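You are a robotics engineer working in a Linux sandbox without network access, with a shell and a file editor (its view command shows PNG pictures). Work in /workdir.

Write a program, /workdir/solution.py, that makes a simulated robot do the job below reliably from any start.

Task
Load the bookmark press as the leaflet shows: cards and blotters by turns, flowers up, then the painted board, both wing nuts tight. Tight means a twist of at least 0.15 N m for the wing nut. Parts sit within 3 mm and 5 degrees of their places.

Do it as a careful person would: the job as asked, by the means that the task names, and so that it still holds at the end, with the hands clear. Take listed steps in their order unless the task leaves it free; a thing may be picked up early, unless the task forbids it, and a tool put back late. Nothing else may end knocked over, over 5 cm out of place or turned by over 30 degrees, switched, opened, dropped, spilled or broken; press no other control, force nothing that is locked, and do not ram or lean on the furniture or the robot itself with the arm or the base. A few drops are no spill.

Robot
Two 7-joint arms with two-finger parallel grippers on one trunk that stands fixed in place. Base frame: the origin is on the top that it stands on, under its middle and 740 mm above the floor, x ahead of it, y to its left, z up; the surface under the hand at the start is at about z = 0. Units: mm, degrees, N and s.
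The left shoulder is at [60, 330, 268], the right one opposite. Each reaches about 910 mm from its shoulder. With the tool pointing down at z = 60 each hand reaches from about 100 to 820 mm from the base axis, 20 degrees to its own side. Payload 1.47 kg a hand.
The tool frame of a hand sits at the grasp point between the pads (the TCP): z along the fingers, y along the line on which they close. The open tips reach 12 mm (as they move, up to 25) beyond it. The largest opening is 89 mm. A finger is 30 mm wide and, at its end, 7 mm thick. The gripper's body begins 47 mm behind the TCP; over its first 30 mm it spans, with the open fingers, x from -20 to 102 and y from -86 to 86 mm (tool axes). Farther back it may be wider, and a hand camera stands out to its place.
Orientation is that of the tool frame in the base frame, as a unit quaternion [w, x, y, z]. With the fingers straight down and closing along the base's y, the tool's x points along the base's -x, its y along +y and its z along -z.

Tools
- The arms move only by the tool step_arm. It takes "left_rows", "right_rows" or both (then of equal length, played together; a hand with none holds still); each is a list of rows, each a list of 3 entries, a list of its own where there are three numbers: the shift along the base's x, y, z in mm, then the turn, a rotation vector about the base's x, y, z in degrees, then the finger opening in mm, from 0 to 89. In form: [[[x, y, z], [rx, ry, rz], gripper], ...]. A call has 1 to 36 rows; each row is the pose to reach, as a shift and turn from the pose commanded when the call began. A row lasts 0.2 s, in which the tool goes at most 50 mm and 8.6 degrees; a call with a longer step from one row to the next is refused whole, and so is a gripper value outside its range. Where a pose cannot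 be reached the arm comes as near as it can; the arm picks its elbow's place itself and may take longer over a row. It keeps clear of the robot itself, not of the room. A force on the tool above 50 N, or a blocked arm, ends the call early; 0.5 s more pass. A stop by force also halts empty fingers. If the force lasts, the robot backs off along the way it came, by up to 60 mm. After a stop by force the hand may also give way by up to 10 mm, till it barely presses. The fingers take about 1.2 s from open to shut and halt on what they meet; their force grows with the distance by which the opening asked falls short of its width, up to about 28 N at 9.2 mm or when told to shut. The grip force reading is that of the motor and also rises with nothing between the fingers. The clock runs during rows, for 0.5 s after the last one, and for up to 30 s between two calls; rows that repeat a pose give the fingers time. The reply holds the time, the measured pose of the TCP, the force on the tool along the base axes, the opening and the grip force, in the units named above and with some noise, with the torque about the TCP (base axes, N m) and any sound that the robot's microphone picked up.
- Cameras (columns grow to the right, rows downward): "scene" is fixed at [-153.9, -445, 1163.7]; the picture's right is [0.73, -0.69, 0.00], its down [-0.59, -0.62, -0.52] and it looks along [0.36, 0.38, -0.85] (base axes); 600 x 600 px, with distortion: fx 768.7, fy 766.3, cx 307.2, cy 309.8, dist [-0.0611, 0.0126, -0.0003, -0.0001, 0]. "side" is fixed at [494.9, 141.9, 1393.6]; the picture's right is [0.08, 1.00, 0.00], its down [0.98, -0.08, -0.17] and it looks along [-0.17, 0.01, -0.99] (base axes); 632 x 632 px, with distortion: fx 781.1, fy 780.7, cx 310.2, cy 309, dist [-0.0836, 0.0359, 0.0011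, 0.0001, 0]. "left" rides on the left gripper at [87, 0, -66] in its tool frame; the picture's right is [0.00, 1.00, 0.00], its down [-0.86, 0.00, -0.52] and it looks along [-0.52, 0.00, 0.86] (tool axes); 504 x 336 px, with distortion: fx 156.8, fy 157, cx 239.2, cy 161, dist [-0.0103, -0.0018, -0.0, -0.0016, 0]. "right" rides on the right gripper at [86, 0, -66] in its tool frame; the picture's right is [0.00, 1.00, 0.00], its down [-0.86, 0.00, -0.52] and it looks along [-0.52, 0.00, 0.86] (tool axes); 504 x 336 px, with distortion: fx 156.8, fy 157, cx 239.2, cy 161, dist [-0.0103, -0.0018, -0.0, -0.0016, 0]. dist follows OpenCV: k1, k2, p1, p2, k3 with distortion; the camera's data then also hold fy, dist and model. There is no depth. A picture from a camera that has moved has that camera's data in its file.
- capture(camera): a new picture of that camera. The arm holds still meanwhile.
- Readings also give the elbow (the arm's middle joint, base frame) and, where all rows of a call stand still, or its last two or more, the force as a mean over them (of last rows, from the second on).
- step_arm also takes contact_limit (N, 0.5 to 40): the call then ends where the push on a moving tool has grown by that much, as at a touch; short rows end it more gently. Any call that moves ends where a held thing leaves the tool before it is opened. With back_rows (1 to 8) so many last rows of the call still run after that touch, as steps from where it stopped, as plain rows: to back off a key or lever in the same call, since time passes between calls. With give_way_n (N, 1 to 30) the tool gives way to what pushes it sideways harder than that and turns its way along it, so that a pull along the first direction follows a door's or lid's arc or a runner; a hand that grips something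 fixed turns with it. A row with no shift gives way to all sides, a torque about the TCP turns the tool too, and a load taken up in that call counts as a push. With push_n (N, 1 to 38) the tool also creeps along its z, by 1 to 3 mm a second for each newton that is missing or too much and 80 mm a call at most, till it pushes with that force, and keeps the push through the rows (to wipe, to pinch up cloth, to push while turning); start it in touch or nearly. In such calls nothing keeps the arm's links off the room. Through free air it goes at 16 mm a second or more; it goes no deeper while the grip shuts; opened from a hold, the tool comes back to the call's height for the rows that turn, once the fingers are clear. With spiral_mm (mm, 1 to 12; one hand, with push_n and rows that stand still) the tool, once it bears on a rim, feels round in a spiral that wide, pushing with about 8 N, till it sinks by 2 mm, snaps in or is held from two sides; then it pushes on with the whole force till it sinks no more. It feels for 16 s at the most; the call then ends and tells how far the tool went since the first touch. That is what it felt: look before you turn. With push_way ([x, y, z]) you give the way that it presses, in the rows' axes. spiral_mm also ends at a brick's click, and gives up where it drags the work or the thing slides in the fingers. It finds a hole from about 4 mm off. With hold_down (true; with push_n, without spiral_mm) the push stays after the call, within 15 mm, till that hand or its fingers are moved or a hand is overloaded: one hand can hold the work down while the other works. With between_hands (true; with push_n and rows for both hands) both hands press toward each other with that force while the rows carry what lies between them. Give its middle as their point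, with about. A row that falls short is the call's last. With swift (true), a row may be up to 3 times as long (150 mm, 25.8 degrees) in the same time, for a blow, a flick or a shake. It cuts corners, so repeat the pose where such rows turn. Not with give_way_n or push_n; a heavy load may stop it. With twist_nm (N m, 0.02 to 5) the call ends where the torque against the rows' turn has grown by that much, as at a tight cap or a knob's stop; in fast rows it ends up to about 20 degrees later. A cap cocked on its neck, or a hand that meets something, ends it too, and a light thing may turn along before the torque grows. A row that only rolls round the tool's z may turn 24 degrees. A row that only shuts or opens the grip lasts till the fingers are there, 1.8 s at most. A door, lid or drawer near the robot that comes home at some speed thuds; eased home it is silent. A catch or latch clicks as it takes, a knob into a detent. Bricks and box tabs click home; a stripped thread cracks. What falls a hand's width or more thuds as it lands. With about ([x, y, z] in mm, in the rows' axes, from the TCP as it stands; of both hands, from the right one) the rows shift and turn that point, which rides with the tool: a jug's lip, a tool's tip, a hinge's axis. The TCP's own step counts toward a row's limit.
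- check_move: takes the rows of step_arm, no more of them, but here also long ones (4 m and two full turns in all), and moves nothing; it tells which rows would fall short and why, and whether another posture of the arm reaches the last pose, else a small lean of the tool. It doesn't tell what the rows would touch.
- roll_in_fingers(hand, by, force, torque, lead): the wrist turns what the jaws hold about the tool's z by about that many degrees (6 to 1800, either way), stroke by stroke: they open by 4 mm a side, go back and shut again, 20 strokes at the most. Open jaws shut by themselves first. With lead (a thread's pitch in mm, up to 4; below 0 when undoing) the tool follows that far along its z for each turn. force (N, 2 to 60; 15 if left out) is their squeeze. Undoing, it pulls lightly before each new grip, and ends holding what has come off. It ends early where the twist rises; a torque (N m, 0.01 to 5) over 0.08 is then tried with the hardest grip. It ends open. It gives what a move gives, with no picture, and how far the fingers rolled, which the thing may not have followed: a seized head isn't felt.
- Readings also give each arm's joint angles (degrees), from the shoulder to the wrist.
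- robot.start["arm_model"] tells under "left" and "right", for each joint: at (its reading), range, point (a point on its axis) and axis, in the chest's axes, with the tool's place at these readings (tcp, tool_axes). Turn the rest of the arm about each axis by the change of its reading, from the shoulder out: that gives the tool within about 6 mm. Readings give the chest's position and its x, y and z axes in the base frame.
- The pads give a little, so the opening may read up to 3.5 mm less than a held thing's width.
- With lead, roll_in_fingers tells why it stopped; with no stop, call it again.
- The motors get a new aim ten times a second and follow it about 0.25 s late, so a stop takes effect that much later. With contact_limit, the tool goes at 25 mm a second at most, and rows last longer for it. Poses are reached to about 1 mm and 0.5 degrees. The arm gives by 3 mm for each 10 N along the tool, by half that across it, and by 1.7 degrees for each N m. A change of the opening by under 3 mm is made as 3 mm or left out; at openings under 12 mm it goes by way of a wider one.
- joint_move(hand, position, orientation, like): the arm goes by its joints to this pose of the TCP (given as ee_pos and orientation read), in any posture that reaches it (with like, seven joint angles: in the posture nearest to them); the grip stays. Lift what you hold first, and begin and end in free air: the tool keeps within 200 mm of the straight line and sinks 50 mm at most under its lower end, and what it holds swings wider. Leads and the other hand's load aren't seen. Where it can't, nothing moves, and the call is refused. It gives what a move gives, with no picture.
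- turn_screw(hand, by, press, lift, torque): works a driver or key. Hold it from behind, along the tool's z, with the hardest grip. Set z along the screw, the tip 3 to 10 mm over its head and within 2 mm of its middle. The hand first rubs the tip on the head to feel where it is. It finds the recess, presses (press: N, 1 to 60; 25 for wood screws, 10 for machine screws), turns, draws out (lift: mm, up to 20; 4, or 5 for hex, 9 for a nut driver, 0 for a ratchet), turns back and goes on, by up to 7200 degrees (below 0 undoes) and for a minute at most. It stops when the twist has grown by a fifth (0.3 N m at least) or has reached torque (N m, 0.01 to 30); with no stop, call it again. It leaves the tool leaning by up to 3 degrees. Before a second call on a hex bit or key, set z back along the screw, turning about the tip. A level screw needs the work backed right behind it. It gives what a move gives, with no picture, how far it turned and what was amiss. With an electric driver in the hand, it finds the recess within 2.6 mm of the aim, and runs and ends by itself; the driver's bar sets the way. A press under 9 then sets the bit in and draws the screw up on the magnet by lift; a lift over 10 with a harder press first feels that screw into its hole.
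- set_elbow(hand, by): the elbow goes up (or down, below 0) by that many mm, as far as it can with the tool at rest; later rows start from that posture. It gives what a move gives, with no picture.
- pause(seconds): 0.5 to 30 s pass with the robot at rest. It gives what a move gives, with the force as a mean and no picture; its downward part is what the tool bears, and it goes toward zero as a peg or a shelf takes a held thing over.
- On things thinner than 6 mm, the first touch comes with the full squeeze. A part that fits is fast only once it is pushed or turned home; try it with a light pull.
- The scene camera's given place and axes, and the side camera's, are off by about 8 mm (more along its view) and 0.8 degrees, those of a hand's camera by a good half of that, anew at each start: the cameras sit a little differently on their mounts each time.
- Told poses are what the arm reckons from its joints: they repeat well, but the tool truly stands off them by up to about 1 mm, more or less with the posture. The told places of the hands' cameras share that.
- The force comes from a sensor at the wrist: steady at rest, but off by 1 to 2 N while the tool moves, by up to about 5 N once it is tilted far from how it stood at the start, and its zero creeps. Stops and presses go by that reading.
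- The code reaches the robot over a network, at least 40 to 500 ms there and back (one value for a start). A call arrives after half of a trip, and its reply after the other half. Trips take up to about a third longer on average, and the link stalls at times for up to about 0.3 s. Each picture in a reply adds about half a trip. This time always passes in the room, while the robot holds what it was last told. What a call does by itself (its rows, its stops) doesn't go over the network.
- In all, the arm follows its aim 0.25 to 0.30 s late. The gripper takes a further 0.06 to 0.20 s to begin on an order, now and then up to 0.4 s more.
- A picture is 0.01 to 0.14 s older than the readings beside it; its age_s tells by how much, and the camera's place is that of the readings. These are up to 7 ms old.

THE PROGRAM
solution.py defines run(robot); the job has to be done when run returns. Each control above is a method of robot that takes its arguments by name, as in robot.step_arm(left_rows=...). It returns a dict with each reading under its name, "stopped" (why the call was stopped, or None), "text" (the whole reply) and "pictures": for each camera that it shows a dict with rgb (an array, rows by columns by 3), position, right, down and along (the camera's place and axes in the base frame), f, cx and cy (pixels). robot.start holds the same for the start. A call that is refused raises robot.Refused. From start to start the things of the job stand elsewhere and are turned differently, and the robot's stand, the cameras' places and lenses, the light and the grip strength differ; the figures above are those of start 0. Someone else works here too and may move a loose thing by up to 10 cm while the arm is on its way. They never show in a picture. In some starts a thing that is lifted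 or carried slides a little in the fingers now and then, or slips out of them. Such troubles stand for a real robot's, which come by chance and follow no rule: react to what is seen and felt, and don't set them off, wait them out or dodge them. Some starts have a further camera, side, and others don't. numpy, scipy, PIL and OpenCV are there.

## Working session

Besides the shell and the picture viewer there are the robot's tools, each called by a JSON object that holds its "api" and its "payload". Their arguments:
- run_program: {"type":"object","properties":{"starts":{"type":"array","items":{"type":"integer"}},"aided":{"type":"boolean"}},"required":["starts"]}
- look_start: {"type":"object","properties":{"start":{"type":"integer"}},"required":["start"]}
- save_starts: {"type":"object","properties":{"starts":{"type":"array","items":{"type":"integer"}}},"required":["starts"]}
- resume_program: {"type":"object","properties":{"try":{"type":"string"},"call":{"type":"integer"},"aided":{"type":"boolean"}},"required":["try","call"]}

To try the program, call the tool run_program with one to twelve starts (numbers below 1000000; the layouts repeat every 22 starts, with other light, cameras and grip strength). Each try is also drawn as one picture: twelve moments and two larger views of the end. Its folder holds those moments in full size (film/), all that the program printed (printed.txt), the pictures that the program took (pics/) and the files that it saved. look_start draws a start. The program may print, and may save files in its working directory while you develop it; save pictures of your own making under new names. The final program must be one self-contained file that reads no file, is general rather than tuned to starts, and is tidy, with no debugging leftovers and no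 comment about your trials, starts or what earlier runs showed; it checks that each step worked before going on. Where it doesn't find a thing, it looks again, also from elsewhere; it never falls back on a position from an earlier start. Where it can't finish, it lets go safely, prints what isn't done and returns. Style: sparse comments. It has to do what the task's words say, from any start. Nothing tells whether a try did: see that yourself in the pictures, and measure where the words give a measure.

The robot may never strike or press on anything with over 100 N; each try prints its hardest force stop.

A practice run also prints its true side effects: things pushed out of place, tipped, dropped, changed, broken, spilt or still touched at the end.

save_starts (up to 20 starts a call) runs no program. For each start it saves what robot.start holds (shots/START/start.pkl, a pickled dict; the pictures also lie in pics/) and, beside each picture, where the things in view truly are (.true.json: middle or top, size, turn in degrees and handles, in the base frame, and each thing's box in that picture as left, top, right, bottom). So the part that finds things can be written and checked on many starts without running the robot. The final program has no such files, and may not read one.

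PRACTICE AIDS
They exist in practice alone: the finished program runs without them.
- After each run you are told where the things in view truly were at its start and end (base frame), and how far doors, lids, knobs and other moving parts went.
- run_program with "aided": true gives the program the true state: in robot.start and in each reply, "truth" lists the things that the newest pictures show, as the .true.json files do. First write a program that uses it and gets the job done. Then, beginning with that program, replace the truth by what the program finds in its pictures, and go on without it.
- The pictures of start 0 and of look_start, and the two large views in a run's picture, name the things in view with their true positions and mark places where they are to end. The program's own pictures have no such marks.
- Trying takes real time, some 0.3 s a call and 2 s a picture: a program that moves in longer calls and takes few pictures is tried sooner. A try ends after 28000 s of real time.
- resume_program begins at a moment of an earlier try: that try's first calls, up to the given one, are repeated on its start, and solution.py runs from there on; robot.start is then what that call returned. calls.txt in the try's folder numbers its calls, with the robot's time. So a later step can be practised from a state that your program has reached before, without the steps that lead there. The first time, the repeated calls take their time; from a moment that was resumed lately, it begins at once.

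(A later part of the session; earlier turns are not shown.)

```bash
cd /workdir && cat dev/src/c_sheet.py
```

```text
# ---------------------------------------------------------------- seeing sheets

TAN = [WOOD, YELLOW]
GROUND = {"base": TAN, "card": TAN, "daisy": [PINK], "fern": TAN, "board": TAN}
MOTIF = {"base": TAN, "card": [WOOD], "daisy": [PINK, GREY], "fern": [YELLOW, LEAF, TRAY], "board": [PETAL]}
TINTS = {"base": [WOOD], "card": [WOOD], "daisy": [PINK], "fern": [YELLOW, LEAF], "board": [WOOD, PETAL]}
MOTIF_SHARE = {"base": 1.0, "card": 1.0, "daisy": 0.8, "fern": 0.6, "board": 0.3}
PLAIN_PARTS = np.vstack([grid(np.arange(-92, 93, 8), [-22, 22], [0]), grid([-93, 93], [-14, -8, 8, 14], [0])])
WHOLE_SHEET = grid([-106, -HOLE_X, 0, HOLE_X, 106], [-30, 0, 30], [0])
MIDDLE_PART = grid(np.arange(-48, 49, 4), [-8, -4, 0, 4, 8], [0])
# how far a fitted pose may stray from its guess
LOOSE = np.array([20.0, 20, 15, 10, 8, 8])
FLAT = np.array([20.0, 20, 0.5, 10, 0.1, 0.1])
KNOWN = np.array([3.0, 3, 2, 2, 0.3, 0.2])
PINCHED = np.array([15.0, 2, 5, 1, 8, 0.2])
TIPPED = np.array([0.05, 2, 5, 1, 8, 0.2])
FAIR_FIT = 0.35


def window_mean(image, window):
    return cv2.filter2D(image, -1, window.astype(np.float32) / window.sum(), borderType=cv2.BORDER_CONSTANT)


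def spot_sheets(shots, kind, top, low, high, count):
    """Rough poses of the patches that look most like a sheet of this kind."""
    points = cells(low, high, 4, top)
    seen = mosaic(shots, points)
    ground, motif = seen[..., GROUND[kind]].sum(-1), seen[..., MOTIF[kind]].sum(-1)
    around = 1 - ground - seen[..., GREY] - (kind == "base") * seen[..., TRAY] / 2
    patch = cells((-116, -116), (117, 117), 4)
    yaws = np.arange(0, 180, 4.0)
    scores = []
    for yaw in yaws:
        out = sheet_distance(offset(yaw=yaw), patch)
        middle = (out < -18) & (length(patch) < 50)
        scores.append(window_mean(ground, (out < 0) & (out > -14)) * window_mean(around, (out > 3) & (out < 13))
                      * np.minimum(1, window_mean(motif, middle) / MOTIF_SHARE[kind]))
    best, turned = np.max(scores, 0), yaws[np.argmax(scores, 0)]
    found = []
    while len(found) < count and best.max() > 0.3:
        k = np.unravel_index(best.argmax(), best.shape)
        found.append(offset(*points[k], turned[k]))
        best[sheet_distance(found[-1], points) < 22] = 0
    return found


def sheet_outline(eye, depth):
    """Points, tangents and outward normals of a sheet's silhouette, seen from the eye."""
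    sides, ends = grid(np.arange(-96, 97, 4), [-1, 1], [0]), grid([-1, 1], np.arange(-24, 25, 2), [0])
    points = np.vstack([sides * [1, HALF_WIDTH, 0], ends * [HALF_LENGTH, 1, 0]])
    normals = np.vstack([sides * [0, 1, 0], ends * [1, 0, 0]])
    points[((eye - points) * normals).sum(1) > 0, 2] = -depth
    return points, np.cross(UP, normals), normals


def find_edges(shot, ground, pose, outline, reach):
    """Where the ground colour ends along each normal: points, pixels, their normals, and the normals sought."""
    points, tangents, normals = outline
    seen = shot.sees(to_world(pose, points))
    if not seen.any():
        return points[:0], points[:0, :2], points[:0, :2], normals[:0], normals[:0]
    pixels, ahead, beyond = (shot.project(to_world(pose, (points + 0.2 * way)[seen])) for way in (0, tangents, normals))
    across = unit(ahead - pixels)[:, ::-1] * [1, -1]
    across *= np.sign(((beyond - pixels) * across).sum(1, keepdims=True))
    steps = np.arange(-reach, reach + 0.1, 0.5)
    line = pixels[:, None] + steps[:, None] * across[:, None]
    drop = sample(ground, line - 1.5 * across[:, None]) - sample(ground, line + 1.5 * across[:, None])
    edges = pixels + steps[(drop * (1 - 0.3 * np.abs(steps) / reach)).argmax(1), None] * across
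    fine = np.arange(-2.5, 2.6, 0.5)
    for _ in range(3):
        colours = sample(shot.rgb, edges[:, None] + fine[:, None] * across[:, None])
        outer, contrast = colours[:, -1], colours[:, 0] - colours[:, -1]
        # leave out the outer colour's own direction, so that shadows beside the edge don't count
        contrast -= outer * ((contrast * outer).sum(1) / ((outer ** 2).sum(1) + 2000))[:, None]
        level = (colours - outer[:, None]) @ unit(contrast)[:, :, None]
        inside = np.clip(level / np.maximum(level[:, :1], 1), 0, 1)
        edges += (0.5 * inside.sum(1) - 2.75) * across
    good = (drop.max(1) > 0.4) & (level[:, 0, 0] > 9)
    return points[seen][good], edges[good], across[good], normals[seen][good], normals[seen]


def find_holes(shot, pose, reach):
    """Those of the holes that show as dark dots within so many mm of their places, and their pixels."""
    patch = cells((-34, -34), (35, 35), 1)
    radius = length(cells((-9, -9), (10, 10), 1))
    holes, pixels = [], []
    for hole in HOLES:
        points = to_world(pose, hole + patch)
        light = np.log(shot.read(shot.rgb, points)[..., 0] + 10)
        dip = cv2.erode(light, np.uint8(np.abs(radius - 8.5) < 1)) - window_mean(light, radius < HOLE_RADIUS)
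        dip *= shot.sees(points) & (length(patch * [1, 1.5, 0]) < reach)
        if dip.max() > 0.12:
            dot = length(patch - patch.reshape(-1, 3)[dip.argmax()]) < 6.5
            darkness = np.clip(np.percentile(light[dot], 75) - light[dot], 1e-6, dip.max())
            holes.append(hole)
            pixels.append(shot.project(np.average(points[dot], 0, darkness)))
    return np.reshape(holes, (-1, 3)), np.reshape(pixels, (-1, 2))


def fit_outline(shots, kind, guess, freedom, bolted=False, calibrate=False):
    """Fits a pose, and perhaps the camera's mount, to edges and open holes. Also gives the share of them
    that agree, lengthwise or crosswise, whichever is less."""
    depth = guess[2] if bolted and kind != "daisy" else THICKNESS[kind]
    grounds = [shot.share(GROUND[kind]) for shot in shots]
    spread = np.r_[freedom, 0.3, [5, 5, 5, 0.6, 0.6, 0.6] if calibrate else []]
    prior = np.r_[guess, np.zeros(len(spread) - 6)]
    state = np.r_[guess, 0, shots[0].mount if calibrate else []]
    with_holes = [] if bolted else shots

    def misses(x):
        return np.concatenate([((shot.project(to_world(x[:6], points), x[7:] if calibrate else None) - edges)
                                * across).sum(1) + x[6] for shot, (points, edges, across, *_) in zip(shots, found)])

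    def others(x, weight):
        return np.concatenate([(x - prior) / spread] + [weight * (shot.project(to_world(x[:6], points)) - pixels).ravel()
                                                        for shot, (points, pixels) in zip(shots, holes)])

    def solve(residuals):
        return optimize.least_squares(residuals, state, method="lm", xtol=1e-5, ftol=1e-3).x

    holes = [find_holes(shot, guess, 24) for shot in with_holes]
    state = solve(lambda x: others(x, 1))
    for reach in (14, 8, 4, 2.5)[2 * (freedom is KNOWN):]:
        holes = [find_holes(shot, state[:6], 1.5 * reach) for shot in with_holes]
        found = [find_edges(shot, ground, state[:6], sheet_outline(to_local(state[:6], shot.place)[0], depth), reach)
                 for shot, ground in zip(shots, grounds)]
        for scale in (reach, reach / 3, reach / 6):
            weights = 1 / np.hypot(1, misses(state) / scale)
            state = solve(lambda x: np.r_[weights * misses(x), others(x, reach / 2)])
        if calibrate:
            shots[0].mount[:] = state[7:]
    met, sought = (np.vstack([f[k] for f in found])[:, :2] ** 2 for k in (3, 4))
    agreeing = met[np.abs(misses(state)) < 1.1].sum(0) + [10 * sum(len(points) for points, _ in holes), 0]
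    return state[:6], (agreeing / np.maximum(sought.sum(0), 16)).min()


def colour_share(shots, labels, points):
    seen = mosaic(shots, points)
    return seen[:, labels].sum() / max(seen[:, :DARK].sum(), 0.3 * len(points))


def fit_sheet(shots, kind, guess, freedom, bolted=False):
    """The pose of a sheet near the guess, and how well it fits, from 0 to 1."""
    pose, agreeing = fit_outline(shots, kind, guess, freedom, bolted)
    plain = colour_share(shots, GROUND[kind], to_world(pose, PLAIN_PARTS))
    motif = colour_share(shots, MOTIF[kind], to_world(pose, MIDDLE_PART))
    dbg('fit', kind, len(shots), pose, round(agreeing, 2), round(plain, 2), round(motif, 2))
    return pose, agreeing * (plain > 0.65 and motif > 0.6 * MOTIF_SHARE[kind] and pose[2] > -2)


def bolts_show(shots, kind, pose):
    """Whether both bolts show against the sheet, as far as they are seen from the side."""
    shanks = grid([-HOLE_X, HOLE_X], [0], np.arange(4, BOLT_TOP - pose[2], 1.5))
    tried, shown = 0, 0
    for shot in shots:
        eye = to_local(pose, shot.place)[0]
        behind = eye + (shanks - eye) * eye[2] / (eye[2] - shanks[:, 2:])
        telling = (length((behind - shanks)[:, :2]) > HOLE_RADIUS + 2.5) & (sheet_distance(offset(), behind) < -2)
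        points = to_world(pose, shanks)
        aside = 7 * unit(np.cross(UP, points - shot.place))
        shank, *beside = np.log(shot.read(shot.rgb, np.stack([points, points - aside, points + aside])) + 10)
        telling &= shot.sees(points)
        tried += telling.reshape(2, -1).sum(1)
        shown += (telling & (np.abs(beside - shank).max(-1).min(0) > 0.1)).reshape(2, -1).sum(1)
    dbg('bolts', tried, shown)
    return (shown >= 0.45 * tried - 2).all()


def fit_press(shots, layers, guess, calibrate):
    """The pose of the press's top if the press is near the guess and holds so many layers, else None."""
    kind, top = STACK[layers], TOPS[layers]

    def roughs():
        if not calibrate:
            yield offset(*guess[:2], top, guess[3]), KNOWN
        yield offset(*guess[:2], top, guess[3]), FLAT
        for pose in spot_sheets(shots, kind, top, guess[:2] - 220, guess[:2] + 220, 3):
            if length(pose[:2] - guess[:2]) < 115:
                yield pose, FLAT

    for rough, freedom in roughs():
        if freedom is FLAT:
            rough = fit_outline(shots, kind, rough, FLAT, True, calibrate)[0]
        pose, fit = fit_sheet(shots, kind, rough, KNOWN, True)
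        if fit > FAIR_FIT and abs(pose[2] - top) < 4.5 and bolts_show(shots, kind, pose):
            return offset(*pose[:2], top, guess[3] + wrap(pose[3] - guess[3], 180))
        if calibrate:
            shots[0].mount[:] = 0
    return None


def sheet_near(shots, kind, guess, press):
    """The pose of a loose sheet of this kind at or near the guess, or None."""
    def spotted(top):
        poses = spot_sheets(shots, kind, top, guess[:2] - 220, guess[:2] + 220, 3)
        return sorted(poses, key=lambda pose: length(pose[:2] - guess[:2]))

    def roughs():
        yield guess
        for top in (guess[2], 5, 30, 55):
            for pose in spotted(top)[:1]:
                for tilt in offset(pitch=[0, 15, -15, 0, 0], roll=[0, 0, 0, 35, -35])[:5 if top == 30 else 1]:
                    yield pose + tilt

    best, best_fit = None, FAIR_FIT
    for rough in roughs():
        pose, fit = fit_sheet(shots, kind, rough, LOOSE, kind == "base")
        if fit > best_fit and (kind == "base" or not is_top_of(press, pose)):
            best, best_fit = pose, fit + 0.05
        if best_fit > 0.8:
            break
    return best


def is_top_of(press, pose):
    x, y, z, yaw, pitch, _ = relative(press, pose)
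    return max(abs(x), abs(y), abs(wrap(yaw, 180))) < 5 and z < 4 and abs(pitch) < 3


def sheet_points(inset, counts=(9, 4)):
    return grid(np.linspace(-1, 1, counts[0]), np.linspace(-1, 1, counts[1]), [0]) * [HALF_LENGTH - inset, HALF_WIDTH - inset, 0]


def telltale_images(shot, kind, press, under):
    """For a sheet at the press: what speaks for it, against it where the press can't hide it, and against it anywhere."""
    def silhouette(depth):
        corners = shot.project(to_world(press, sheet_points(-1, (2, 2)) - [[[0, 0, 0]], [[0, 0, depth]]]))
        return cv2.fillConvexPoly(np.zeros(shot.labels.shape, np.float32), cv2.convexHull(np.int32(corners.reshape(-1, 2) + 0.5)), 1)

    top, whole = silhouette(0), silhouette(press[2])
    own, others = set(TINTS[kind]), set(TINTS[under])
    ground = shot.share(GROUND[kind] + TINTS[kind])
    foreign = (1 - ground - shot.share([GREY, DARK])) * (1 - whole)
    patches = ndimage.label(ground + cv2.dilate(whole, np.ones((21, 21))) > 0.3)[0]
    images = np.dstack([ground * (1 - whole) * np.isin(patches, patches[whole > 0]) + shot.share(list(own - others)) * top,
                        foreign + shot.share(list(others - own)) * top, foreign])
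    return np.pad(images[1:-1, 1:-1], ((1, 1), (1, 1), (0, 0)))


def fit_fallen(shots, kind, press, under):
    """The pose of a sheet that lies on the press or close beside it, or None."""
    images = [telltale_images(shot, kind, press, under) for shot in shots]
    thickness = THICKNESS[kind]
    random = np.random.default_rng(0)

    def settled(poses):
        points = to_world(poses, sheet_points(0, (7, 7)) - thickness * UP)
        distances = sheet_distance(press, points)
        poses[:, 2] += np.maximum(0, (press[2] * (distances < -1) - points[..., 2]).max(1))
        return poses[distances.min(1) < 14]

    def scores(poses, blur):
        inside = to_world(poses, sheet_points(blur) - thickness / 2 * UP)
        rim = sheet_points(-blur)
        outside = to_world(poses, rim[sheet_distance(offset(), rim) > 0] - thickness / 2 * UP)
        total = 0
        for shot, image in zip(shots, images):
            sign, high, low = np.moveaxis(shot.read(image, inside), -1, 0)
            total += ((sign - 6 / blur ** 0.7 * np.where(inside[..., 2] > press[2], high, low)).mean(1)
                      - 0.5 * shot.read(image, outside)[..., 0].mean(1))
        return total / len(shots) - poses[:, 2] / 500 - np.maximum(0, sheet_distance(press, poses[:, :3])) / 300

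    poses = random.normal(0, [80, 50, 1, 40, 6, 25], (24000, 6))
    poses[:, 2] = random.choice([0, 0, 0, 30, BOLT_TOP], len(poses)) + thickness - press[2]
    poses = settled(compose(press, poses))
    for blur, keep in zip(np.geomspace(7, 1.5, 12), np.geomspace(150, 4, 12).astype(int)):
        rated = scores(poses, blur)
        best = poses[np.argsort(-rated)[:keep]]
        spread = blur * np.array([1, 0.7, 0.8, 0.5, 0.4, 1.2]) * random.random((1200, 1))
        poses = np.vstack([best, settled(compose(best[random.integers(keep, size=1200)], random.normal(0, spread)))])
    dbg('fallen', kind, relative(press, best[0]), round(rated.max(), 2))
    return best[0] if rated.max() > 0.04 and not is_top_of(press + offset(z=thickness), best[0]) else None
```

```bash
cd /workdir && cat dev/src/d_nut.py dev/src/e_room.py
```

```text
# ---------------------------------------------------------------- seeing nuts

WING = np.array([[6.6, 2.2], [11.2, 2.2], [17.4, 8.2], [18.0, 15.6], [15.5, 18.6], [12.0, 18.2], [5.4, 8.6]])
WING_HALF, HUB_HEIGHT, HUB_RADII = 1.5, 8.4, (7.0, 5.5)
NUT_MIDDLE = np.array([[0.0, 0.0, 9.0]])
LYING = 113.0
# what comes near the table when the hand is tilted far: the fingers' sides and the gripper's body
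HEEL = np.vstack([grid([PAD_HALF], [-24, 24], [-17, -10, -3, 4]), 53 * heading(np.arange(-30, 31, 10.0)) + 77 * UP])


def nut_edges():
    """Points along the nut's edges, each with its stretch of edge and the normals of both faces."""
    edges = []

    def add(a, b, one, other):
        count = int(np.ceil(length(b - a) / 3))
        edges.extend((a + (b - a) * (k + 0.5) / count, (b - a) / count, one, other) for k in range(count))

    for side, face in grid([-1, 1], [-1, 1]):
        corners = np.insert(WING * [side, 1], 1, face * WING_HALF, axis=1)
        for a, b in zip(corners, corners[1:]):
            add(a, b, np.array([0, face, 0]), unit(np.cross([0, side, 0], b - a)))
    slope = UP * (HUB_RADII[0] - HUB_RADII[1]) / HUB_HEIGHT
    for angle in np.r_[30:151:20, 210:331:20]:
        ahead, behind = heading(angle + 10.0), heading(angle - 10.0)
        for radius, z, end in zip(HUB_RADII, (0, HUB_HEIGHT), (-UP, UP)):
            add(radius * behind + z * UP, radius * ahead + z * UP, end, heading(angle) + slope)
        add(HUB_RADII[0] * heading(angle), HUB_RADII[1] * heading(angle) + HUB_HEIGHT * UP, behind + slope, ahead + slope)
    return np.moveaxis(edges, 1, 0)


NUT_POINTS, NUT_STRETCHES, *NUT_FACES = nut_edges()


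def metal_of(shot):
    return np.clip(1.3 - length(shot.hues - np.float32([0.0, 0.03])) / 0.11, 0, 1)


def spot_nuts(shots, points, allowed, count):
    """Places of the small patches that look most like bare metal."""
    total, weights = 0, 0.02
    for shot in shots:
        light = np.log(shot.rgb.mean(-1) + 15)
        busy = cv2.blur(np.abs(light - cv2.blur(light, (9, 9))), (7, 7))
        tinted = cv2.dilate(shot.share([WOOD, YELLOW, PINK]), np.ones((3, 3)))
        weight = shot.sees(points) * (300 / length(points - shot.place)) ** 6
        total = total + weight * shot.read((0.3 + metal_of(shot)) * np.tanh(busy / 0.05) * (1 - tinted), points)
        weights = weights + weight
    metal = cv2.GaussianBlur(total / weights, (0, 0), 3)
    along_lines = np.max([np.roll(metal, way, (0, 1)) + np.roll(metal, -way, (0, 1))
                          for way in np.rint(14 * heading(np.arange(0, 180, 15))[:, :2]).astype(int)], 0) / 2
    score = (metal - along_lines) * allowed
    found = []
    while len(found) < count and score.max() > 0.05:
        found.append(points[np.unravel_index(score.argmax(), score.shape)])
        dbg('spot', found[-1], round(score.max(), 2))
        score[length(points - found[-1]) < 32] = 0
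    return found


def middle_of(nut):
    return to_world(nut, NUT_MIDDLE)[..., 0, :]


def resting_nuts(states):
    """Nut poses from x and y of the middle, the height of what it lies on, and its angles."""
    poses = states * [0, 0, 0, 1, 1, 1]
    poses[:, :2] = states[:, :2] - middle_of(poses)[:, :2]
    poses[:, 2] = states[:, 2] - to_world(poses, NUT_POINTS)[..., 2].min(1)
    return poses


def nut_scores(shots, images, poses, blur):
    """How well the pictures show the silhouettes of nuts in these poses."""
    total = 0
    axes = axes_of(poses)
    for shot, image in zip(shots, images):
        view = unit(to_local(poses, shot.place)[:, 0] - NUT_MIDDLE)
        who, edge = np.nonzero((view @ NUT_FACES[0].T) * (view @ NUT_FACES[1].T) < 0)
        out = np.cross(NUT_STRETCHES[edge], view[who])
        step = blur * unit(out) * np.sign((out * (NUT_FACES[0] + NUT_FACES[1])[edge]).sum(1, keepdims=True))
        pairs = np.stack([NUT_POINTS[edge] - step, NUT_POINTS[edge] + step], 1)
        values = shot.read(image, pairs @ axes[who].swapaxes(1, 2) + poses[who, None, :3])
        metal, light = (values[:, 0] - values[:, 1]).T
        evidence = metal + 0.7 * np.tanh(np.abs(light) / 0.2) - 0.25
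        total = total + np.bincount(who, evidence * length(out), len(poses))
    return total / (100 * len(shots))


def fit_nut(shots, near, radius, floors):
    """The nut pose that explains the pictures best, and its score."""
    images = [np.dstack([metal_of(s), np.log(cv2.GaussianBlur(s.rgb.mean(-1), (0, 0), 0.6) + 15)]) for s in shots]
    random = np.random.default_rng(0)
    shifts = np.arange(-radius, radius + 1, 3.0)
    results = []
    for floor in floors:
        for pitches, roll, give, handicap in (([0], LYING, 0, 0), ([0], 0, 0, 0), ([-15, 15], 92, 1, 0.05)):
            states = grid(near[0] + shifts, near[1] + shifts, [floor], np.arange(0, 360 if roll else 180, 15), pitches, [roll])
            for blur, keep in zip(np.geomspace(2.2, 0.7, 7), (30, 16, 10, 8, 6, 4, 1)):
                scores = nut_scores(shots, images, resting_nuts(states), blur)
                best = states[np.argsort(-scores)[:keep]]
                spread = blur ** 2 * np.array([0.25, 0.25, 0, 1.5, 2 * give, 2 * give])
                states = np.vstack([best, best[random.integers(keep, size=300)] + random.normal(0, spread, (300, 6))])
                states[:, 5] = np.minimum(states[:, 5], LYING - 0.8 * np.abs(states[:, 4]))
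            results.append((resting_nuts(best)[0], scores.max() - handicap))
    return max(results, key=lambda result: result[1])


class Relief:
    """The heights of table, tray floor, rims, rails and press round a nut."""

    def __init__(self, shots, near, room):
        self.low, self.room = near[:2] - 70, room
        seen = {z: mosaic(shots, cells(self.low, near[:2] + 70, 1, z)) for z in (0, RIM_TOP, RAIL_TOP)}
        table, tray = (cv2.GaussianBlur(seen[0][..., labels].sum(-1), (0, 0), 5) for labels in ([TABLE], [TRAY, LEAF]))
        in_tray = ndimage.maximum_filter(tray, 41) > 0.4
        heights = np.select([(seen[RAIL_TOP][..., WOOD] > 0.75) & (ndimage.maximum_filter(table, 25) < 0.3),
                             seen[RIM_TOP][..., WOOD] > 0.75, tray > table], [RAIL_TOP, RIM_TOP, TRAY_FLOOR])
        self.heights = ndimage.maximum_filter(heights * in_tray, 3)

    def at(self, points):
        cell = np.rint(points[..., :2] - self.low).astype(int)
        k = np.clip(cell, 0, len(self.heights) - 2)
        press = self.room.press
        return np.select([bolt_distance(press, points) < 6, sheet_distance(press, points) < 2, (k == cell).all(-1),
                          self.room.free_radius(points, []) == 0],
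                         [BOLT_TOP, press[2], self.heights[k[..., 0], k[..., 1]], RAIL_TOP])


def nut_grasps(nut, height_at):
    """Hand poses that get the nut between the pads, the openings for them, and how doubtful each is."""
    yaw, pitch, roll, along = grid(np.arange(0, 360, 15), (-27, -20, -10, 0, 15, 30, 45, 55, 65), (-20, -10, 0, 10, 20),
                                   np.arange(-10, 11, 2)).T
    points = to_world(nut, NUT_POINTS)
    hands = offset(*middle_of(nut), nut[3] + yaw, pitch, roll)
    hands[:, :3] += (along * np.where(pitch, 1, 2))[:, None] * heading(hands[:, 3])
    across = to_local(hands, points)[..., 1]
    gaps = np.ptp(across, axis=1) + 9
    reach = tip_reach(gaps - 9)
    hands = compose(hands, offset(-PAD_HALF * np.sign(pitch), (across.max(1) + across.min(1)) / 2, reach))
    x, side, out = grid(np.linspace(-PAD_HALF, PAD_HALF, 8), [-1, 1], [-4, 0, 4, 8]).T
    tips = to_world(hands, offset(x, side * (gaps[:, None] / 2 + out), -reach[:, None])[..., :3])
    lowest = np.concatenate([tips, to_world(hands, HEEL)], 1)
    hands[:, 2] += (height_at(lowest) - lowest[..., 2]).max(1) + 0.7
    across = to_local(hands, points)[..., 1]
    hands[:, :3] += (across.max(1) + across.min(1))[:, None] / 2 * heading(hands[:, 3] + 90)

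    local = to_local(hands, points)
    depth = np.minimum(PAD_HALF - np.abs(local[..., 0]), local[..., 2] + reach[:, None])
    doubt, contacts = np.abs(roll) / 30, []
    for side in (-1, 1):
        levels = [np.where(depth > least, side * local[..., 1], -99) for least in (-1, 0.5, 1.5, 3)]
        first, sure = levels[0].max(1), levels[1].max(1)
        doubt += sum(np.minimum(first - level.max(1), 3) for level in levels[1:]) / 3 + 9 * (levels[2].max(1) < -90)
        touching = (levels[1] > sure[:, None] - 0.8)[..., None]
        contacts.append((touching * local).sum(1) / touching.sum(1))
    span = contacts[1] - contacts[0]
    doubt += 3 * length(span[:, ::2]) / np.maximum(span[:, 1], 1) + np.maximum(0, 9 - span[:, 1]) / 2
    return hands, gaps, doubt


# ---------------------------------------------------------------- the room

LEAFLET_HALF_WIDTH, LEAFLET_DEPTH, LEAFLET_HEIGHT = 210.0, 190.0, 270.0
WALL_GAP = 250.0
PILLAR_RADII = POST_RADIUS, COLUMN_RADIUS, _ = (42.0, 77.0, 77.0)
MAP_LOW, MAP_HIGH = (-60, -780), (720, 780)


class Room:
    """The table, and what the arms have to keep clear of. Until it is seen, the worst is assumed."""

    def __init__(self, start):
        shoulders = [np.add(start["arm_model"][side]["point"][0], start["chest position"]) for side in ("left", "right")]
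        self.pillars = np.vstack([np.zeros(3)] + shoulders) * [1, 1, 0]
        self.wall = min(-640.0, start["right_ee_pos"][1] - 140)
        self.sides = (-390.0, 390.0)
        self.leaflet_foot, self.leaflet_middle, self.leaflet_half = 460.0, 0.0, 1000.0
        self.press = None
        self.points = cells(MAP_LOW, MAP_HIGH, 4)
        self.bare = np.zeros(self.points.shape[:2], bool)

    def learn(self, shots):
        seen = mosaic(shots, self.points)
        xs, ys = self.points[:, 0, 0], self.points[0, :, 1]
        top = seen[(xs > 0) & (xs < 400)][..., [TABLE, TRAY]].sum(-1).mean(0)
        parts = ndimage.label(ndimage.grey_closing(top, 9) > 0.15)[0]
        self.sides = tuple(ys[parts == parts[np.abs(ys).argmin()]][[0, -1]])
        self.wall = min(self.wall, max(self.sides[0], -640) - WALL_GAP)

        paper = ndimage.uniform_filter(seen[..., GREY], (10, int(LEAFLET_HALF_WIDTH / 2)))
        step = (np.roll(paper, -5, 0) - np.roll(paper, 5, 0)) * ((xs > 400) & (xs < 630))[:, None]
        step *= (ys > self.sides[0] + 120) & (ys < self.sides[1] - 120)
        if step.max() > 0.4:
            self.leaflet_foot, self.leaflet_middle, _ = self.points[np.unravel_index(step.argmax(), step.shape)]
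            self.leaflet_half = LEAFLET_HALF_WIDTH + 10
        self.bare = (seen[..., TABLE] > 0.6) & self.on_table(self.points)
        dbg('room', self.sides, self.wall, self.leaflet_foot, self.leaflet_middle, step.max())

    def on_table(self, points):
        x, y = points[..., 0], points[..., 1]
        beside_leaflet = np.abs(y - self.leaflet_middle) > self.leaflet_half
        return ((y > self.sides[0] + 10) & (y < self.sides[1] - 10) & (x > -20)
                & (x < self.leaflet_foot - 15 + beside_leaflet * (LEAFLET_DEPTH - 15))
                & (length(points[..., None, :2] - self.pillars[:, :2]).min(-1) > 72))

    def free_radius(self, points, taken):
        """How far the bare table reaches round each point."""
        free = self.bare.copy()
        for pose, is_sheet in taken:
            free &= sheet_distance(pose, self.points) > 0 if is_sheet else length(self.points[..., :2] - pose[:2]) > 24
        radius = 4 * ndimage.distance_transform_edt(free).astype(np.float32)
        return sample(radius, ((points[..., :2] - MAP_LOW) / 4)[..., ::-1])

    def clearance(self, points):
        x, y, z = np.moveaxis(points, -1, 0)
        leaflet = np.maximum.reduce([0.85 * (self.leaflet_foot - 10 - x) + 0.52 * z, z - LEAFLET_HEIGHT,
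                                     np.abs(y - self.leaflet_middle) - self.leaflet_half])
        post, *columns = self.pillars
        return np.minimum.reduce([leaflet, self.leaflet_foot + LEAFLET_DEPTH - 20 - x, y - self.wall,
                                  segment_distance(points, post, post + 120 * UP) - POST_RADIUS,
                                  segment_distance(points, post + [-30, 0, 140], post + [-200, 0, 750]) - 35]
                                 + [segment_distance(points, foot + 52 * UP, foot + 268 * UP) - COLUMN_RADIUS
                                    for foot in columns])

    def from_pillar(self, place):
        """The direction away from the nearest of the robot's pillars, and the distance from its side."""
        ways = (place[:3] - self.pillars) * [1, 1, 0]
        distances = length(ways) - PILLAR_RADII
        return unit(ways[distances.argmin()]), distances.min()

    def backed(self, hand, by):
        """The hand drawn back, half upward and half along its fingers; more flatly from under a pillar's bulge."""
        _, across, along = axes_of(hand).T
        way = UP + along + 1.4 * unit(along * [1, 1, 0]) * (along[2] < 0.97 and self.from_pillar(hand)[1] < 55)
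        return hand + offset(*by * unit(way - (way @ across) * across))

    def lifted(self, hand, height):
        """The hand raised to this height, and meanwhile drawn away from a pillar that it is near."""
        away, distance = self.from_pillar(hand)
        return hand + offset(*max(0, 95 - distance) * away + (height - hand[2]) * UP) * (hand[2] < height)

    def overlap(self, points):
        """How far each set of points has to rise to be clear of the table and the press."""
        heights = np.select([bolt_distance(self.press, points) < 10, sheet_distance(self.press, points) < 1],
                            [BOLT_TOP, self.press[2]])
        return np.maximum(0, (heights - points[..., 2]).max(-1))

    def press_clearance(self, points):
        z = points[..., 2]
        return np.minimum(np.maximum(sheet_distance(self.press, points), z - self.press[2]),
                          np.maximum(bolt_distance(self.press, points) - 19, z - BOLT_TOP - 10))
```

```bash
cd /workdir && cat dev/src/f_arm.py
```

```text
# ---------------------------------------------------------------- the arms

# x, y, z and radius in the hand's frame
WRIST = [[0, 0, 108, 54], [-92, 0, 75, 25], [0, 0, 175, 45], [0, 0, 247, 50]]
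WIDE_HAND = np.vstack([WRIST, grid([0], [-55, 0, 55], [0], [20]), grid([0], [-58, 58], [65], [24])])
NARROW_HAND = np.vstack([WRIST, grid([-8, 8], [-19, 19], [-17], [11]), grid([0], [-26, 26], [12], [20]),
                         grid([0], [-44, 44], [55], [24])])
SHEET_HAND = np.vstack([WIDE_HAND, grid([-80, 80], [0], [-15], [34])])
JOINT_RESERVE = np.array([5, 3, 5, 1, 5, 5, 10])
OTHER_ARM_RADIUS = 125.0
CRUISE, SHEET_CRUISE = 105.0, 85.0
WIDE_OPEN, NUT_OPEN, TOUCH_GAP = 89.0, 46.0, 14.0
SHEET_OPEN, SHEET_GRIP, SHEET_HOLD = 66.0, 51.0, 2 * HALF_WIDTH
REST = {"left": offset(330, 600, 330, -135), "right": offset(385, -515, 330, 150)}


class Linkage:
    """Kinematics of one arm, for many joint sets at once."""

    def __init__(self, model, chest):
        self.at = np.array(model["at"], float)
        self.low, self.high = np.array(model["range"], float).T
        self.axis = unit(np.array(model["axis"], float))
        self.point = np.array(list(model["point"]) + [model["tcp"]], float) + chest
        self.hand = np.array(model["tool_axes"], float).T @ DOWNWARD
        self.shoulder = self.point[0]
        self.cross = np.array([np.cross(np.eye(3), a) for a in self.axis])

    def forward(self, joints):
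        """Places of the joints and the TCP, axes of the joints, axes of the hand."""
        angle = np.radians(joints - self.at)[:, :, None, None]
        own = np.eye(3) + np.sin(angle) * self.cross + (1 - np.cos(angle)) * (self.cross @ self.cross)
        frame = np.eye(3)
        places, axes = [np.tile(self.shoulder, (len(joints), 1))], []
        for k in range(7):
            frame = frame @ own[:, k]
            axes.append(frame @ self.axis[k])
            places.append(places[-1] + frame @ (self.point[k + 1] - self.point[k]))
        return np.stack(places, 1), np.stack(axes, 1), frame @ self.hand

    def follow(self, joints, poses, rounds):
        """Moves the joints by the least amount to the poses."""
        goal = axes_of(poses)
        for _ in range(rounds):
            places, axes, hand = self.forward(joints)
            error = np.hstack([(poses[:, :3] - places[:, 7]) / 300, np.cross(hand, goal, axis=1).sum(2) / 2])
            jacobian = np.concatenate([np.cross(axes, places[:, 7:] - places[:, :7]) / 300, axes], 2)
            normal = jacobian.swapaxes(1, 2) @ jacobian + 1e-3 * np.eye(6)
            step = np.degrees(jacobian @ np.linalg.solve(normal, error[:, :, None]))[:, :, 0]
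            joints = joints + step / np.maximum(1, np.abs(step).max(1, keepdims=True) / 25)
        return joints

    def natural(self, poses):
        """Joints for the poses with the elbow up."""
        azimuth = bearing(poses[:, :3] + 200 * axes_of(poses)[:, :, 2] - self.shoulder)
        joints = np.tile([0.0, -15, 0, 130, 0, 65, 0], (len(poses), 1))
        joints[:, 0] = azimuth * np.sign(self.axis[0, 2])
        joints[:, 6] = wrap(poses[:, 3] - azimuth - 180) * -np.sign(self.axis[0, 2])
        joints = self.follow(joints, poses, 8)
        joints[:, 6] = wrap(joints[:, 6])
        return joints


def between(poses, step, turn=7.5):
    """The poses along straight lines through the given ones, without the first."""
    parts = []
    for a, b in zip(poses, poses[1:]):
        count = np.ceil(max(length(b[:3] - a[:3]) / step, length(b[3:] - a[3:]) / turn))
        parts.extend(np.linspace(a, b, int(count) + 1)[1:])
    return np.array(parts or poses[-1:])


def rows_for(start, poses, gap):
    turns = Rotation.from_matrix(axes_of(poses) @ axes_of(start).T).as_rotvec(degrees=True)
    turns -= 360 * unit(turns) * (np.abs(poses[:, 3:4] - start[3] - turns[:, 2:]) > 180)
    return [[shift, turn, float(gap)] for shift, turn in zip((poses - start)[:, :3].tolist(), turns.tolist())]


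class Arm:
    def __init__(self, robot, side, room):
        self.robot, self.side, self.room = robot, side, room
        self.sign = 1 if side == "left" else -1
        self.links = Linkage(robot.start["arm_model"][side], robot.start["chest position"])
        self.rest = REST[side]
        self.rest_joints = self.links.natural(self.rest[None])[0]
        self.resting_line = self.links.forward(self.rest_joints[None])[0][0, [0, 2, 4, 6, 7]]
        self.other = None
        self.sag, self.idle_twist = np.zeros(3), 0.0
        self.mount, self.gains, self.calibrated = np.zeros(6), np.ones(3, np.float32), False
        self.asked_gap, self.load, self.held = WIDE_OPEN, None, None
        self.note(robot.start)

    def note(self, reply):
        w, x, y, z = reply[self.side + "_orientation"]
        self.pose = pose_of(np.array(reply[self.side + "_ee_pos"], float),
                            Rotation.from_quat([x, y, z, w]).as_matrix() @ DOWNWARD)
        self.aim = self.pose
        self.joints = np.array(reply[self.side + "_joint angles"], float)
        self.gap = reply[self.side + "_finger_gap"]
        self.force, self.moment = np.array(reply[self.side + "_ft_force"]), np.array(reply[self.side + "_moment"])

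    def play(self, rows, **options):
        """One call of step_arm. Rows count from the commanded pose, so that is kept track of as the aim."""
        shift, turn, _ = rows[-1]
        aim = pose_of(self.aim[:3] + shift, Rotation.from_rotvec(turn, degrees=True).as_matrix() @ axes_of(self.aim))
        reply = self.robot.step_arm(**{self.side + "_rows": rows}, **options)
        self.note(reply)
        miss = relative(aim, self.pose)
        if not reply["stopped"] and "push_n" in options:
            self.aim = np.r_[aim[:2], self.pose[2] - 0.4 * self.force[2], aim[3:]]
        elif not reply["stopped"] and length(miss) < 2.5:
            self.aim = compose(aim, 0.2 * miss * np.repeat([any(shift), length(turn) > 1e-6], 3))
        dbg(' ', self.side[0], reply['time_s'], self.pose, self.gap, reply[self.side + '_ft_force'], self.moment[2], options or '', (reply['stopped'] or '').replace('the force on the tool changed by as much as was asked', 'touch').split('; the comm')[0], [k for k in reply if 'reach' in k or 'sound' in k or 'heard' in k] or '')
        return reply["stopped"]

    def unwrapped(self, pose):
        return np.r_[pose[:3], self.aim[3] + wrap(pose[3] - self.aim[3]), pose[4:]]

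    def run(self, poses, **options):
        """Plays the poses, one a row; tells why it was stopped, if it was."""
        start = self.aim
        for part in np.array_split(poses, np.ceil(len(poses) / 23)):
            stopped = self.play(rows_for(start, part, self.asked_gap), **options)
            if stopped:
                return stopped
            start = part[-1]
        return None

    def follow(self, poses):
        stopped = self.run(poses)
        miss = relative(poses[-1], self.pose)
        if stopped or length(miss[:3]) > 8 or length(miss[3:]) > 4:
            raise Trouble(f"the {self.side} hand did not arrive ({stopped or 'out of reach'})")

    def move(self, pose, step=45):
        self.follow(between([self.aim, self.unwrapped(pose)], step))

    def rise(self, by, step=45):
        self.move(self.aim + offset(z=by), step)

    def feel(self, pose, step, limit=3):
        """Goes straight to the pose; tells whether it touched something on the way."""
        return bool(self.run(between([self.aim, self.unwrapped(pose)], step), contact_limit=limit))

    def sink(self, z, step=2.0, limit=3):
        return self.feel(np.r_[self.aim[:2], z, self.aim[3:]], step, limit)

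    def stay(self, rows, **options):
        self.run(np.tile(self.aim, (rows, 1)), **options)

    def grip(self, gap):
        if gap != self.asked_gap or abs(gap - self.gap) > 3:
            self.asked_gap = gap
            self.stay(1)

    def shoot(self):
        picture = self.robot.capture(camera=self.side)["pictures"][self.side]
        dbg('shot', keep(picture, self))
        return Shot(picture, self.gains, self.mount, self.pose, self.gap, self.room.pillars)

    @property
    def shape(self):
        if self.load in THICKNESS or self.asked_gap == SHEET_OPEN:
            return SHEET_HAND
        return NARROW_HAND if self.asked_gap < 55 else WIDE_HAND

    def margins(self, poses, shape):
        """How far, in about mm, the arm stays from obstacles and from where it would halt; and its joints."""
        joints = self.links.natural(poses)
        places, _, hand = self.links.forward(joints)
        elbow, wrist = places[:, 3:4], places[:, 4:5]
        # the arm picks its own posture, so the wrist of a tilted hand may hang below it
        hanging = to_world(poses, [[0, 0, 247]]) - 76 * length(hand[:, None, None, :2, 2]) * UP
        centres = np.concatenate([wrist, (wrist + elbow) / 2, hanging, to_world(poses, shape[:, :3])], 1)
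        radii = np.r_[55, 55, 50, shape[:, 3]]
        clear = self.room.clearance(centres)
        if self.room.press is not None:
            at_work = (sheet_distance(self.room.press, poses[:, None, :3]) < 0) | (shape is SHEET_HAND)
            clear = np.minimum(clear, self.room.press_clearance(centres) + 1000 * at_work)
        line = self.other.resting_line
        apart = segment_distance(centres[:, :, None], line[:-1], line[1:]).min(2) - OTHER_ARM_RADIUS
        slack = np.minimum(joints - self.links.low, self.links.high - joints) - JOINT_RESERVE
        missed = (length(places[:, 7] - poses[:, :3]) > 3) | (np.abs(hand - axes_of(poses)).max((1, 2)) > 0.03)
        own = np.minimum.reduce([(apart - radii).min(1), (slack * [1, 1, 1, 6, 1, 1, 1]).min(1),
                                 joints[:, 3] - 35, 194 - 2 * np.abs(joints[:, 4]), 2 * joints[:, 5] + 10])
        return (clear - radii).min(1), own - 1000 * missed, joints

    def strain(self, poses, shape=WIDE_HAND):
        """A cost for each pose that grows near obstacles, and is infinite where the arm can't go."""
        room, own, _ = self.margins(poses.reshape(-1, 6), shape)
        strain = np.exp(-np.clip(np.minimum(room, own), -20, 100) / 12)
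        return np.where((room > 0) & (own > -15), strain, np.inf).reshape(poses.shape[:-1])

    def can_follow(self, path):
        path = path + (self.unwrapped(path[0]) - path[0])
        checked = path[np.abs(path[:, 3] - self.aim[3]) < 320]
        rows = rows_for(self.aim, checked[::-(len(checked) // 36 + 1)][::-1], self.asked_gap)
        return f"{self.side} hand would fall short" not in self.robot.check_move(**{self.side + "_rows": rows})

    def route(self, goal, above, insist=False):
        """Poses that lead to just above the goal, from where it can be reached; or None."""
        ways = []
        cruise = SHEET_CRUISE if self.load in THICKNESS else CRUISE
        near = self.unwrapped(goal)
        for end in (near, near - offset(yaw=360 * np.sign(near[3] - self.aim[3]))):
            short = self.room.backed(end, above)
            first, last = (self.room.lifted(p, cruise) for p in (self.aim, short))
            out, back = (offset(350, *p[1:4]) for p in (first, last))
            for vias in ([], [out], [back], [out, back]):
                path = between([self.aim, first, *vias, last, short], 45)
                room, own, joints = self.margins(np.vstack([self.pose, path]), self.shape)
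                wrist = np.unwrap(np.r_[self.joints[6], joints[:, 6]], period=360)
                if insist or room.min() > min(0, room[0]) - 10:
                    cost = 5 * np.exp(-np.maximum(-30, own) / 15).sum() + 5 * np.exp(-room / 8).sum()
                    ways.append((cost + len(path) + 300 * (abs(wrist[-1]) > 180), np.vstack([path, end])))
        paths = [path for _, path in sorted(ways, key=lambda way: way[0])]
        for path in paths:
            if self.can_follow(path):
                return path[:-1]
        dbg('no route', self.side, goal, len(paths), self.joints)
        return paths[0][:-1] if insist else None

    def approach(self, goals, costs=0, above=0):
        """Goes to, or to just above, the cheapest of the goals that it can reach; tells which."""
        self.other.park()
        way = length(goals[:, :3] - self.pose[:3]) / 1500 + np.abs(wrap(goals[:, 3] - self.pose[3])) / 600
        costs = costs + way + self.strain(goals, self.shape)
        for _ in range(3 * np.isfinite(costs).any()):
            k, path = self.cheapest_route(goals, costs.copy(), above)
            if path is not None:
                self.follow(path)
                if self.mend_posture():
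                    return k
            self.unwind()
        raise Trouble(f"the {self.side} hand finds no way there")

    def cheapest_route(self, goals, costs, above):
        for _ in range(min(8, np.isfinite(costs).sum())):
            k = costs.argmin()
            path = self.route(goals[k], above)
            if path is not None:
                return k, path
            costs += 2 * (length(relative(goals[k], goals)) < 25)
            costs[k] = np.inf
        return None, None

    def mend_posture(self):
        """Raises the elbow; tells whether the joints of an upright hand are then as planned."""
        _, own, planned = self.margins(self.pose[None], WIDE_HAND)
        now, best = self.links.forward(np.vstack([self.joints, planned]))[0][:, 3, 2]
        dbg('  elbow', self.joints, best - now)
        if best - now > 8 and own[0] > 10:
            with suppress(self.robot.Refused):
                self.note(self.robot.set_elbow(hand=self.side, by=float(best - now)))
                dbg('  raised', self.joints, self.pose)
        return length(self.pose[4:]) > 10 or np.abs(self.joints - planned).max() < 90

    def unwind(self):
        """Brings the joints back to their usual posture, high over the middle of the table."""
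        pose = offset(345, 45 * self.sign, 330, 135 * self.sign)
        self.run(self.route(pose, 0, insist=True))
        dbg('unwind', self.side, self.joints)
        if length(self.pose[:3] - pose[:3]) < 50:
            self.set_joints(self.links.natural(pose[None])[0])

    def set_joints(self, joints):
        change = np.abs(joints - self.joints).max()
        stages = np.linspace(self.joints, joints, int(change / 50 + 0.5) + 1)[1:]
        for stage in stages:
            places, _, hand = self.links.forward(stage[None])
            x, y, z, w = Rotation.from_matrix(hand[0] @ DOWNWARD).as_quat().tolist()
            with suppress(self.robot.Refused):
                self.note(self.robot.joint_move(hand=self.side, position=places[0, 7].tolist(),
                                                orientation=[w, x, y, z], like=stage.tolist()))
            dbg('  joints', stage, self.joints)

    def park(self):
        if length(relative(self.rest, self.pose)) > 15:
            if abs(self.joints[4]) > 100:
                self.unwind()
            self.run(self.route(self.rest, 0, insist=True))
            if abs(self.joints[4]) < 60 and length(self.pose[:3] - self.rest[:3]) < 50:
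                self.set_joints(self.rest_joints)

    def views(self, points, count, heights, pitches=(0,), yaw=None, turning=0.0):
        """Pictures of the points from different sides, near the yaw if one is given."""
        self.grip(WIDE_OPEN)
        middle = points.mean(0)
        span = np.arange(-150, 151, 25) if np.ptp(points, axis=0).max() > 100 else np.arange(-90, 91, 18)
        x, y, z, turn, pitch = grid(span, span, heights, np.arange(0, 360, 20), pitches).T
        hands = offset(middle[0] + x, middle[1] + y, z, turn + (yaw or 0), pitch)
        hands[:, :2] -= (axes_of(hands) @ LENS)[:, :2]
        eyes = to_world(hands, LENS[None])
        local = to_local(hands, points)
        ahead, aside, up = np.moveaxis(local - LENS, -1, 0)
        unseen = (ahead < 0.17 * up) | (np.abs(aside) > 0.6 * ahead - up) | hidden_by_hand(local, self.gap)
        for pillar in self.room.pillars:
            unseen |= segment_distance(pillar[:2], eyes[..., :2], points[:, :2]) < 62
        press = self.room.press
        if press is not None and middle[2] < press[2] - 8:
            for share in np.array([0.4, 1]) * (press[2] - middle[2]) / (np.mean(heights) + LENS[2] - middle[2]):
                unseen |= sheet_distance(press, points + share * (eyes - points)) < 0
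        sight = unit(eyes[:, 0] - middle)
        costs = 8 * unseen.mean(1) + length(eyes - points).mean(1) / 150 + 3 * (1 - sight[:, 2])
        if yaw is not None:
            costs += np.abs(wrap(turn)) / 50
        if press is not None:
            costs[(z < 75 + pitch) & (sheet_distance(press, hands[:, :3]) < 60)] = np.inf
        order = np.argsort(costs)[:2500]
        order = order[np.isfinite(self.strain(hands[order]))][:900]
        hands, sight, unseen, costs = hands[order], sight[order], unseen[order], costs[order]
        shots = []
        for _ in range(count):
            k = self.approach(hands, costs)
            shots.append(self.shoot())
            costs += 1.5 * np.exp(-(length(sight - sight[k]) / 0.45) ** 2) + 12 * (unseen & unseen[k]).mean(1)
            costs += turning * np.exp(-(wrap(hands[:, 3] - hands[k, 3]) / 60) ** 2)
        return shots
```

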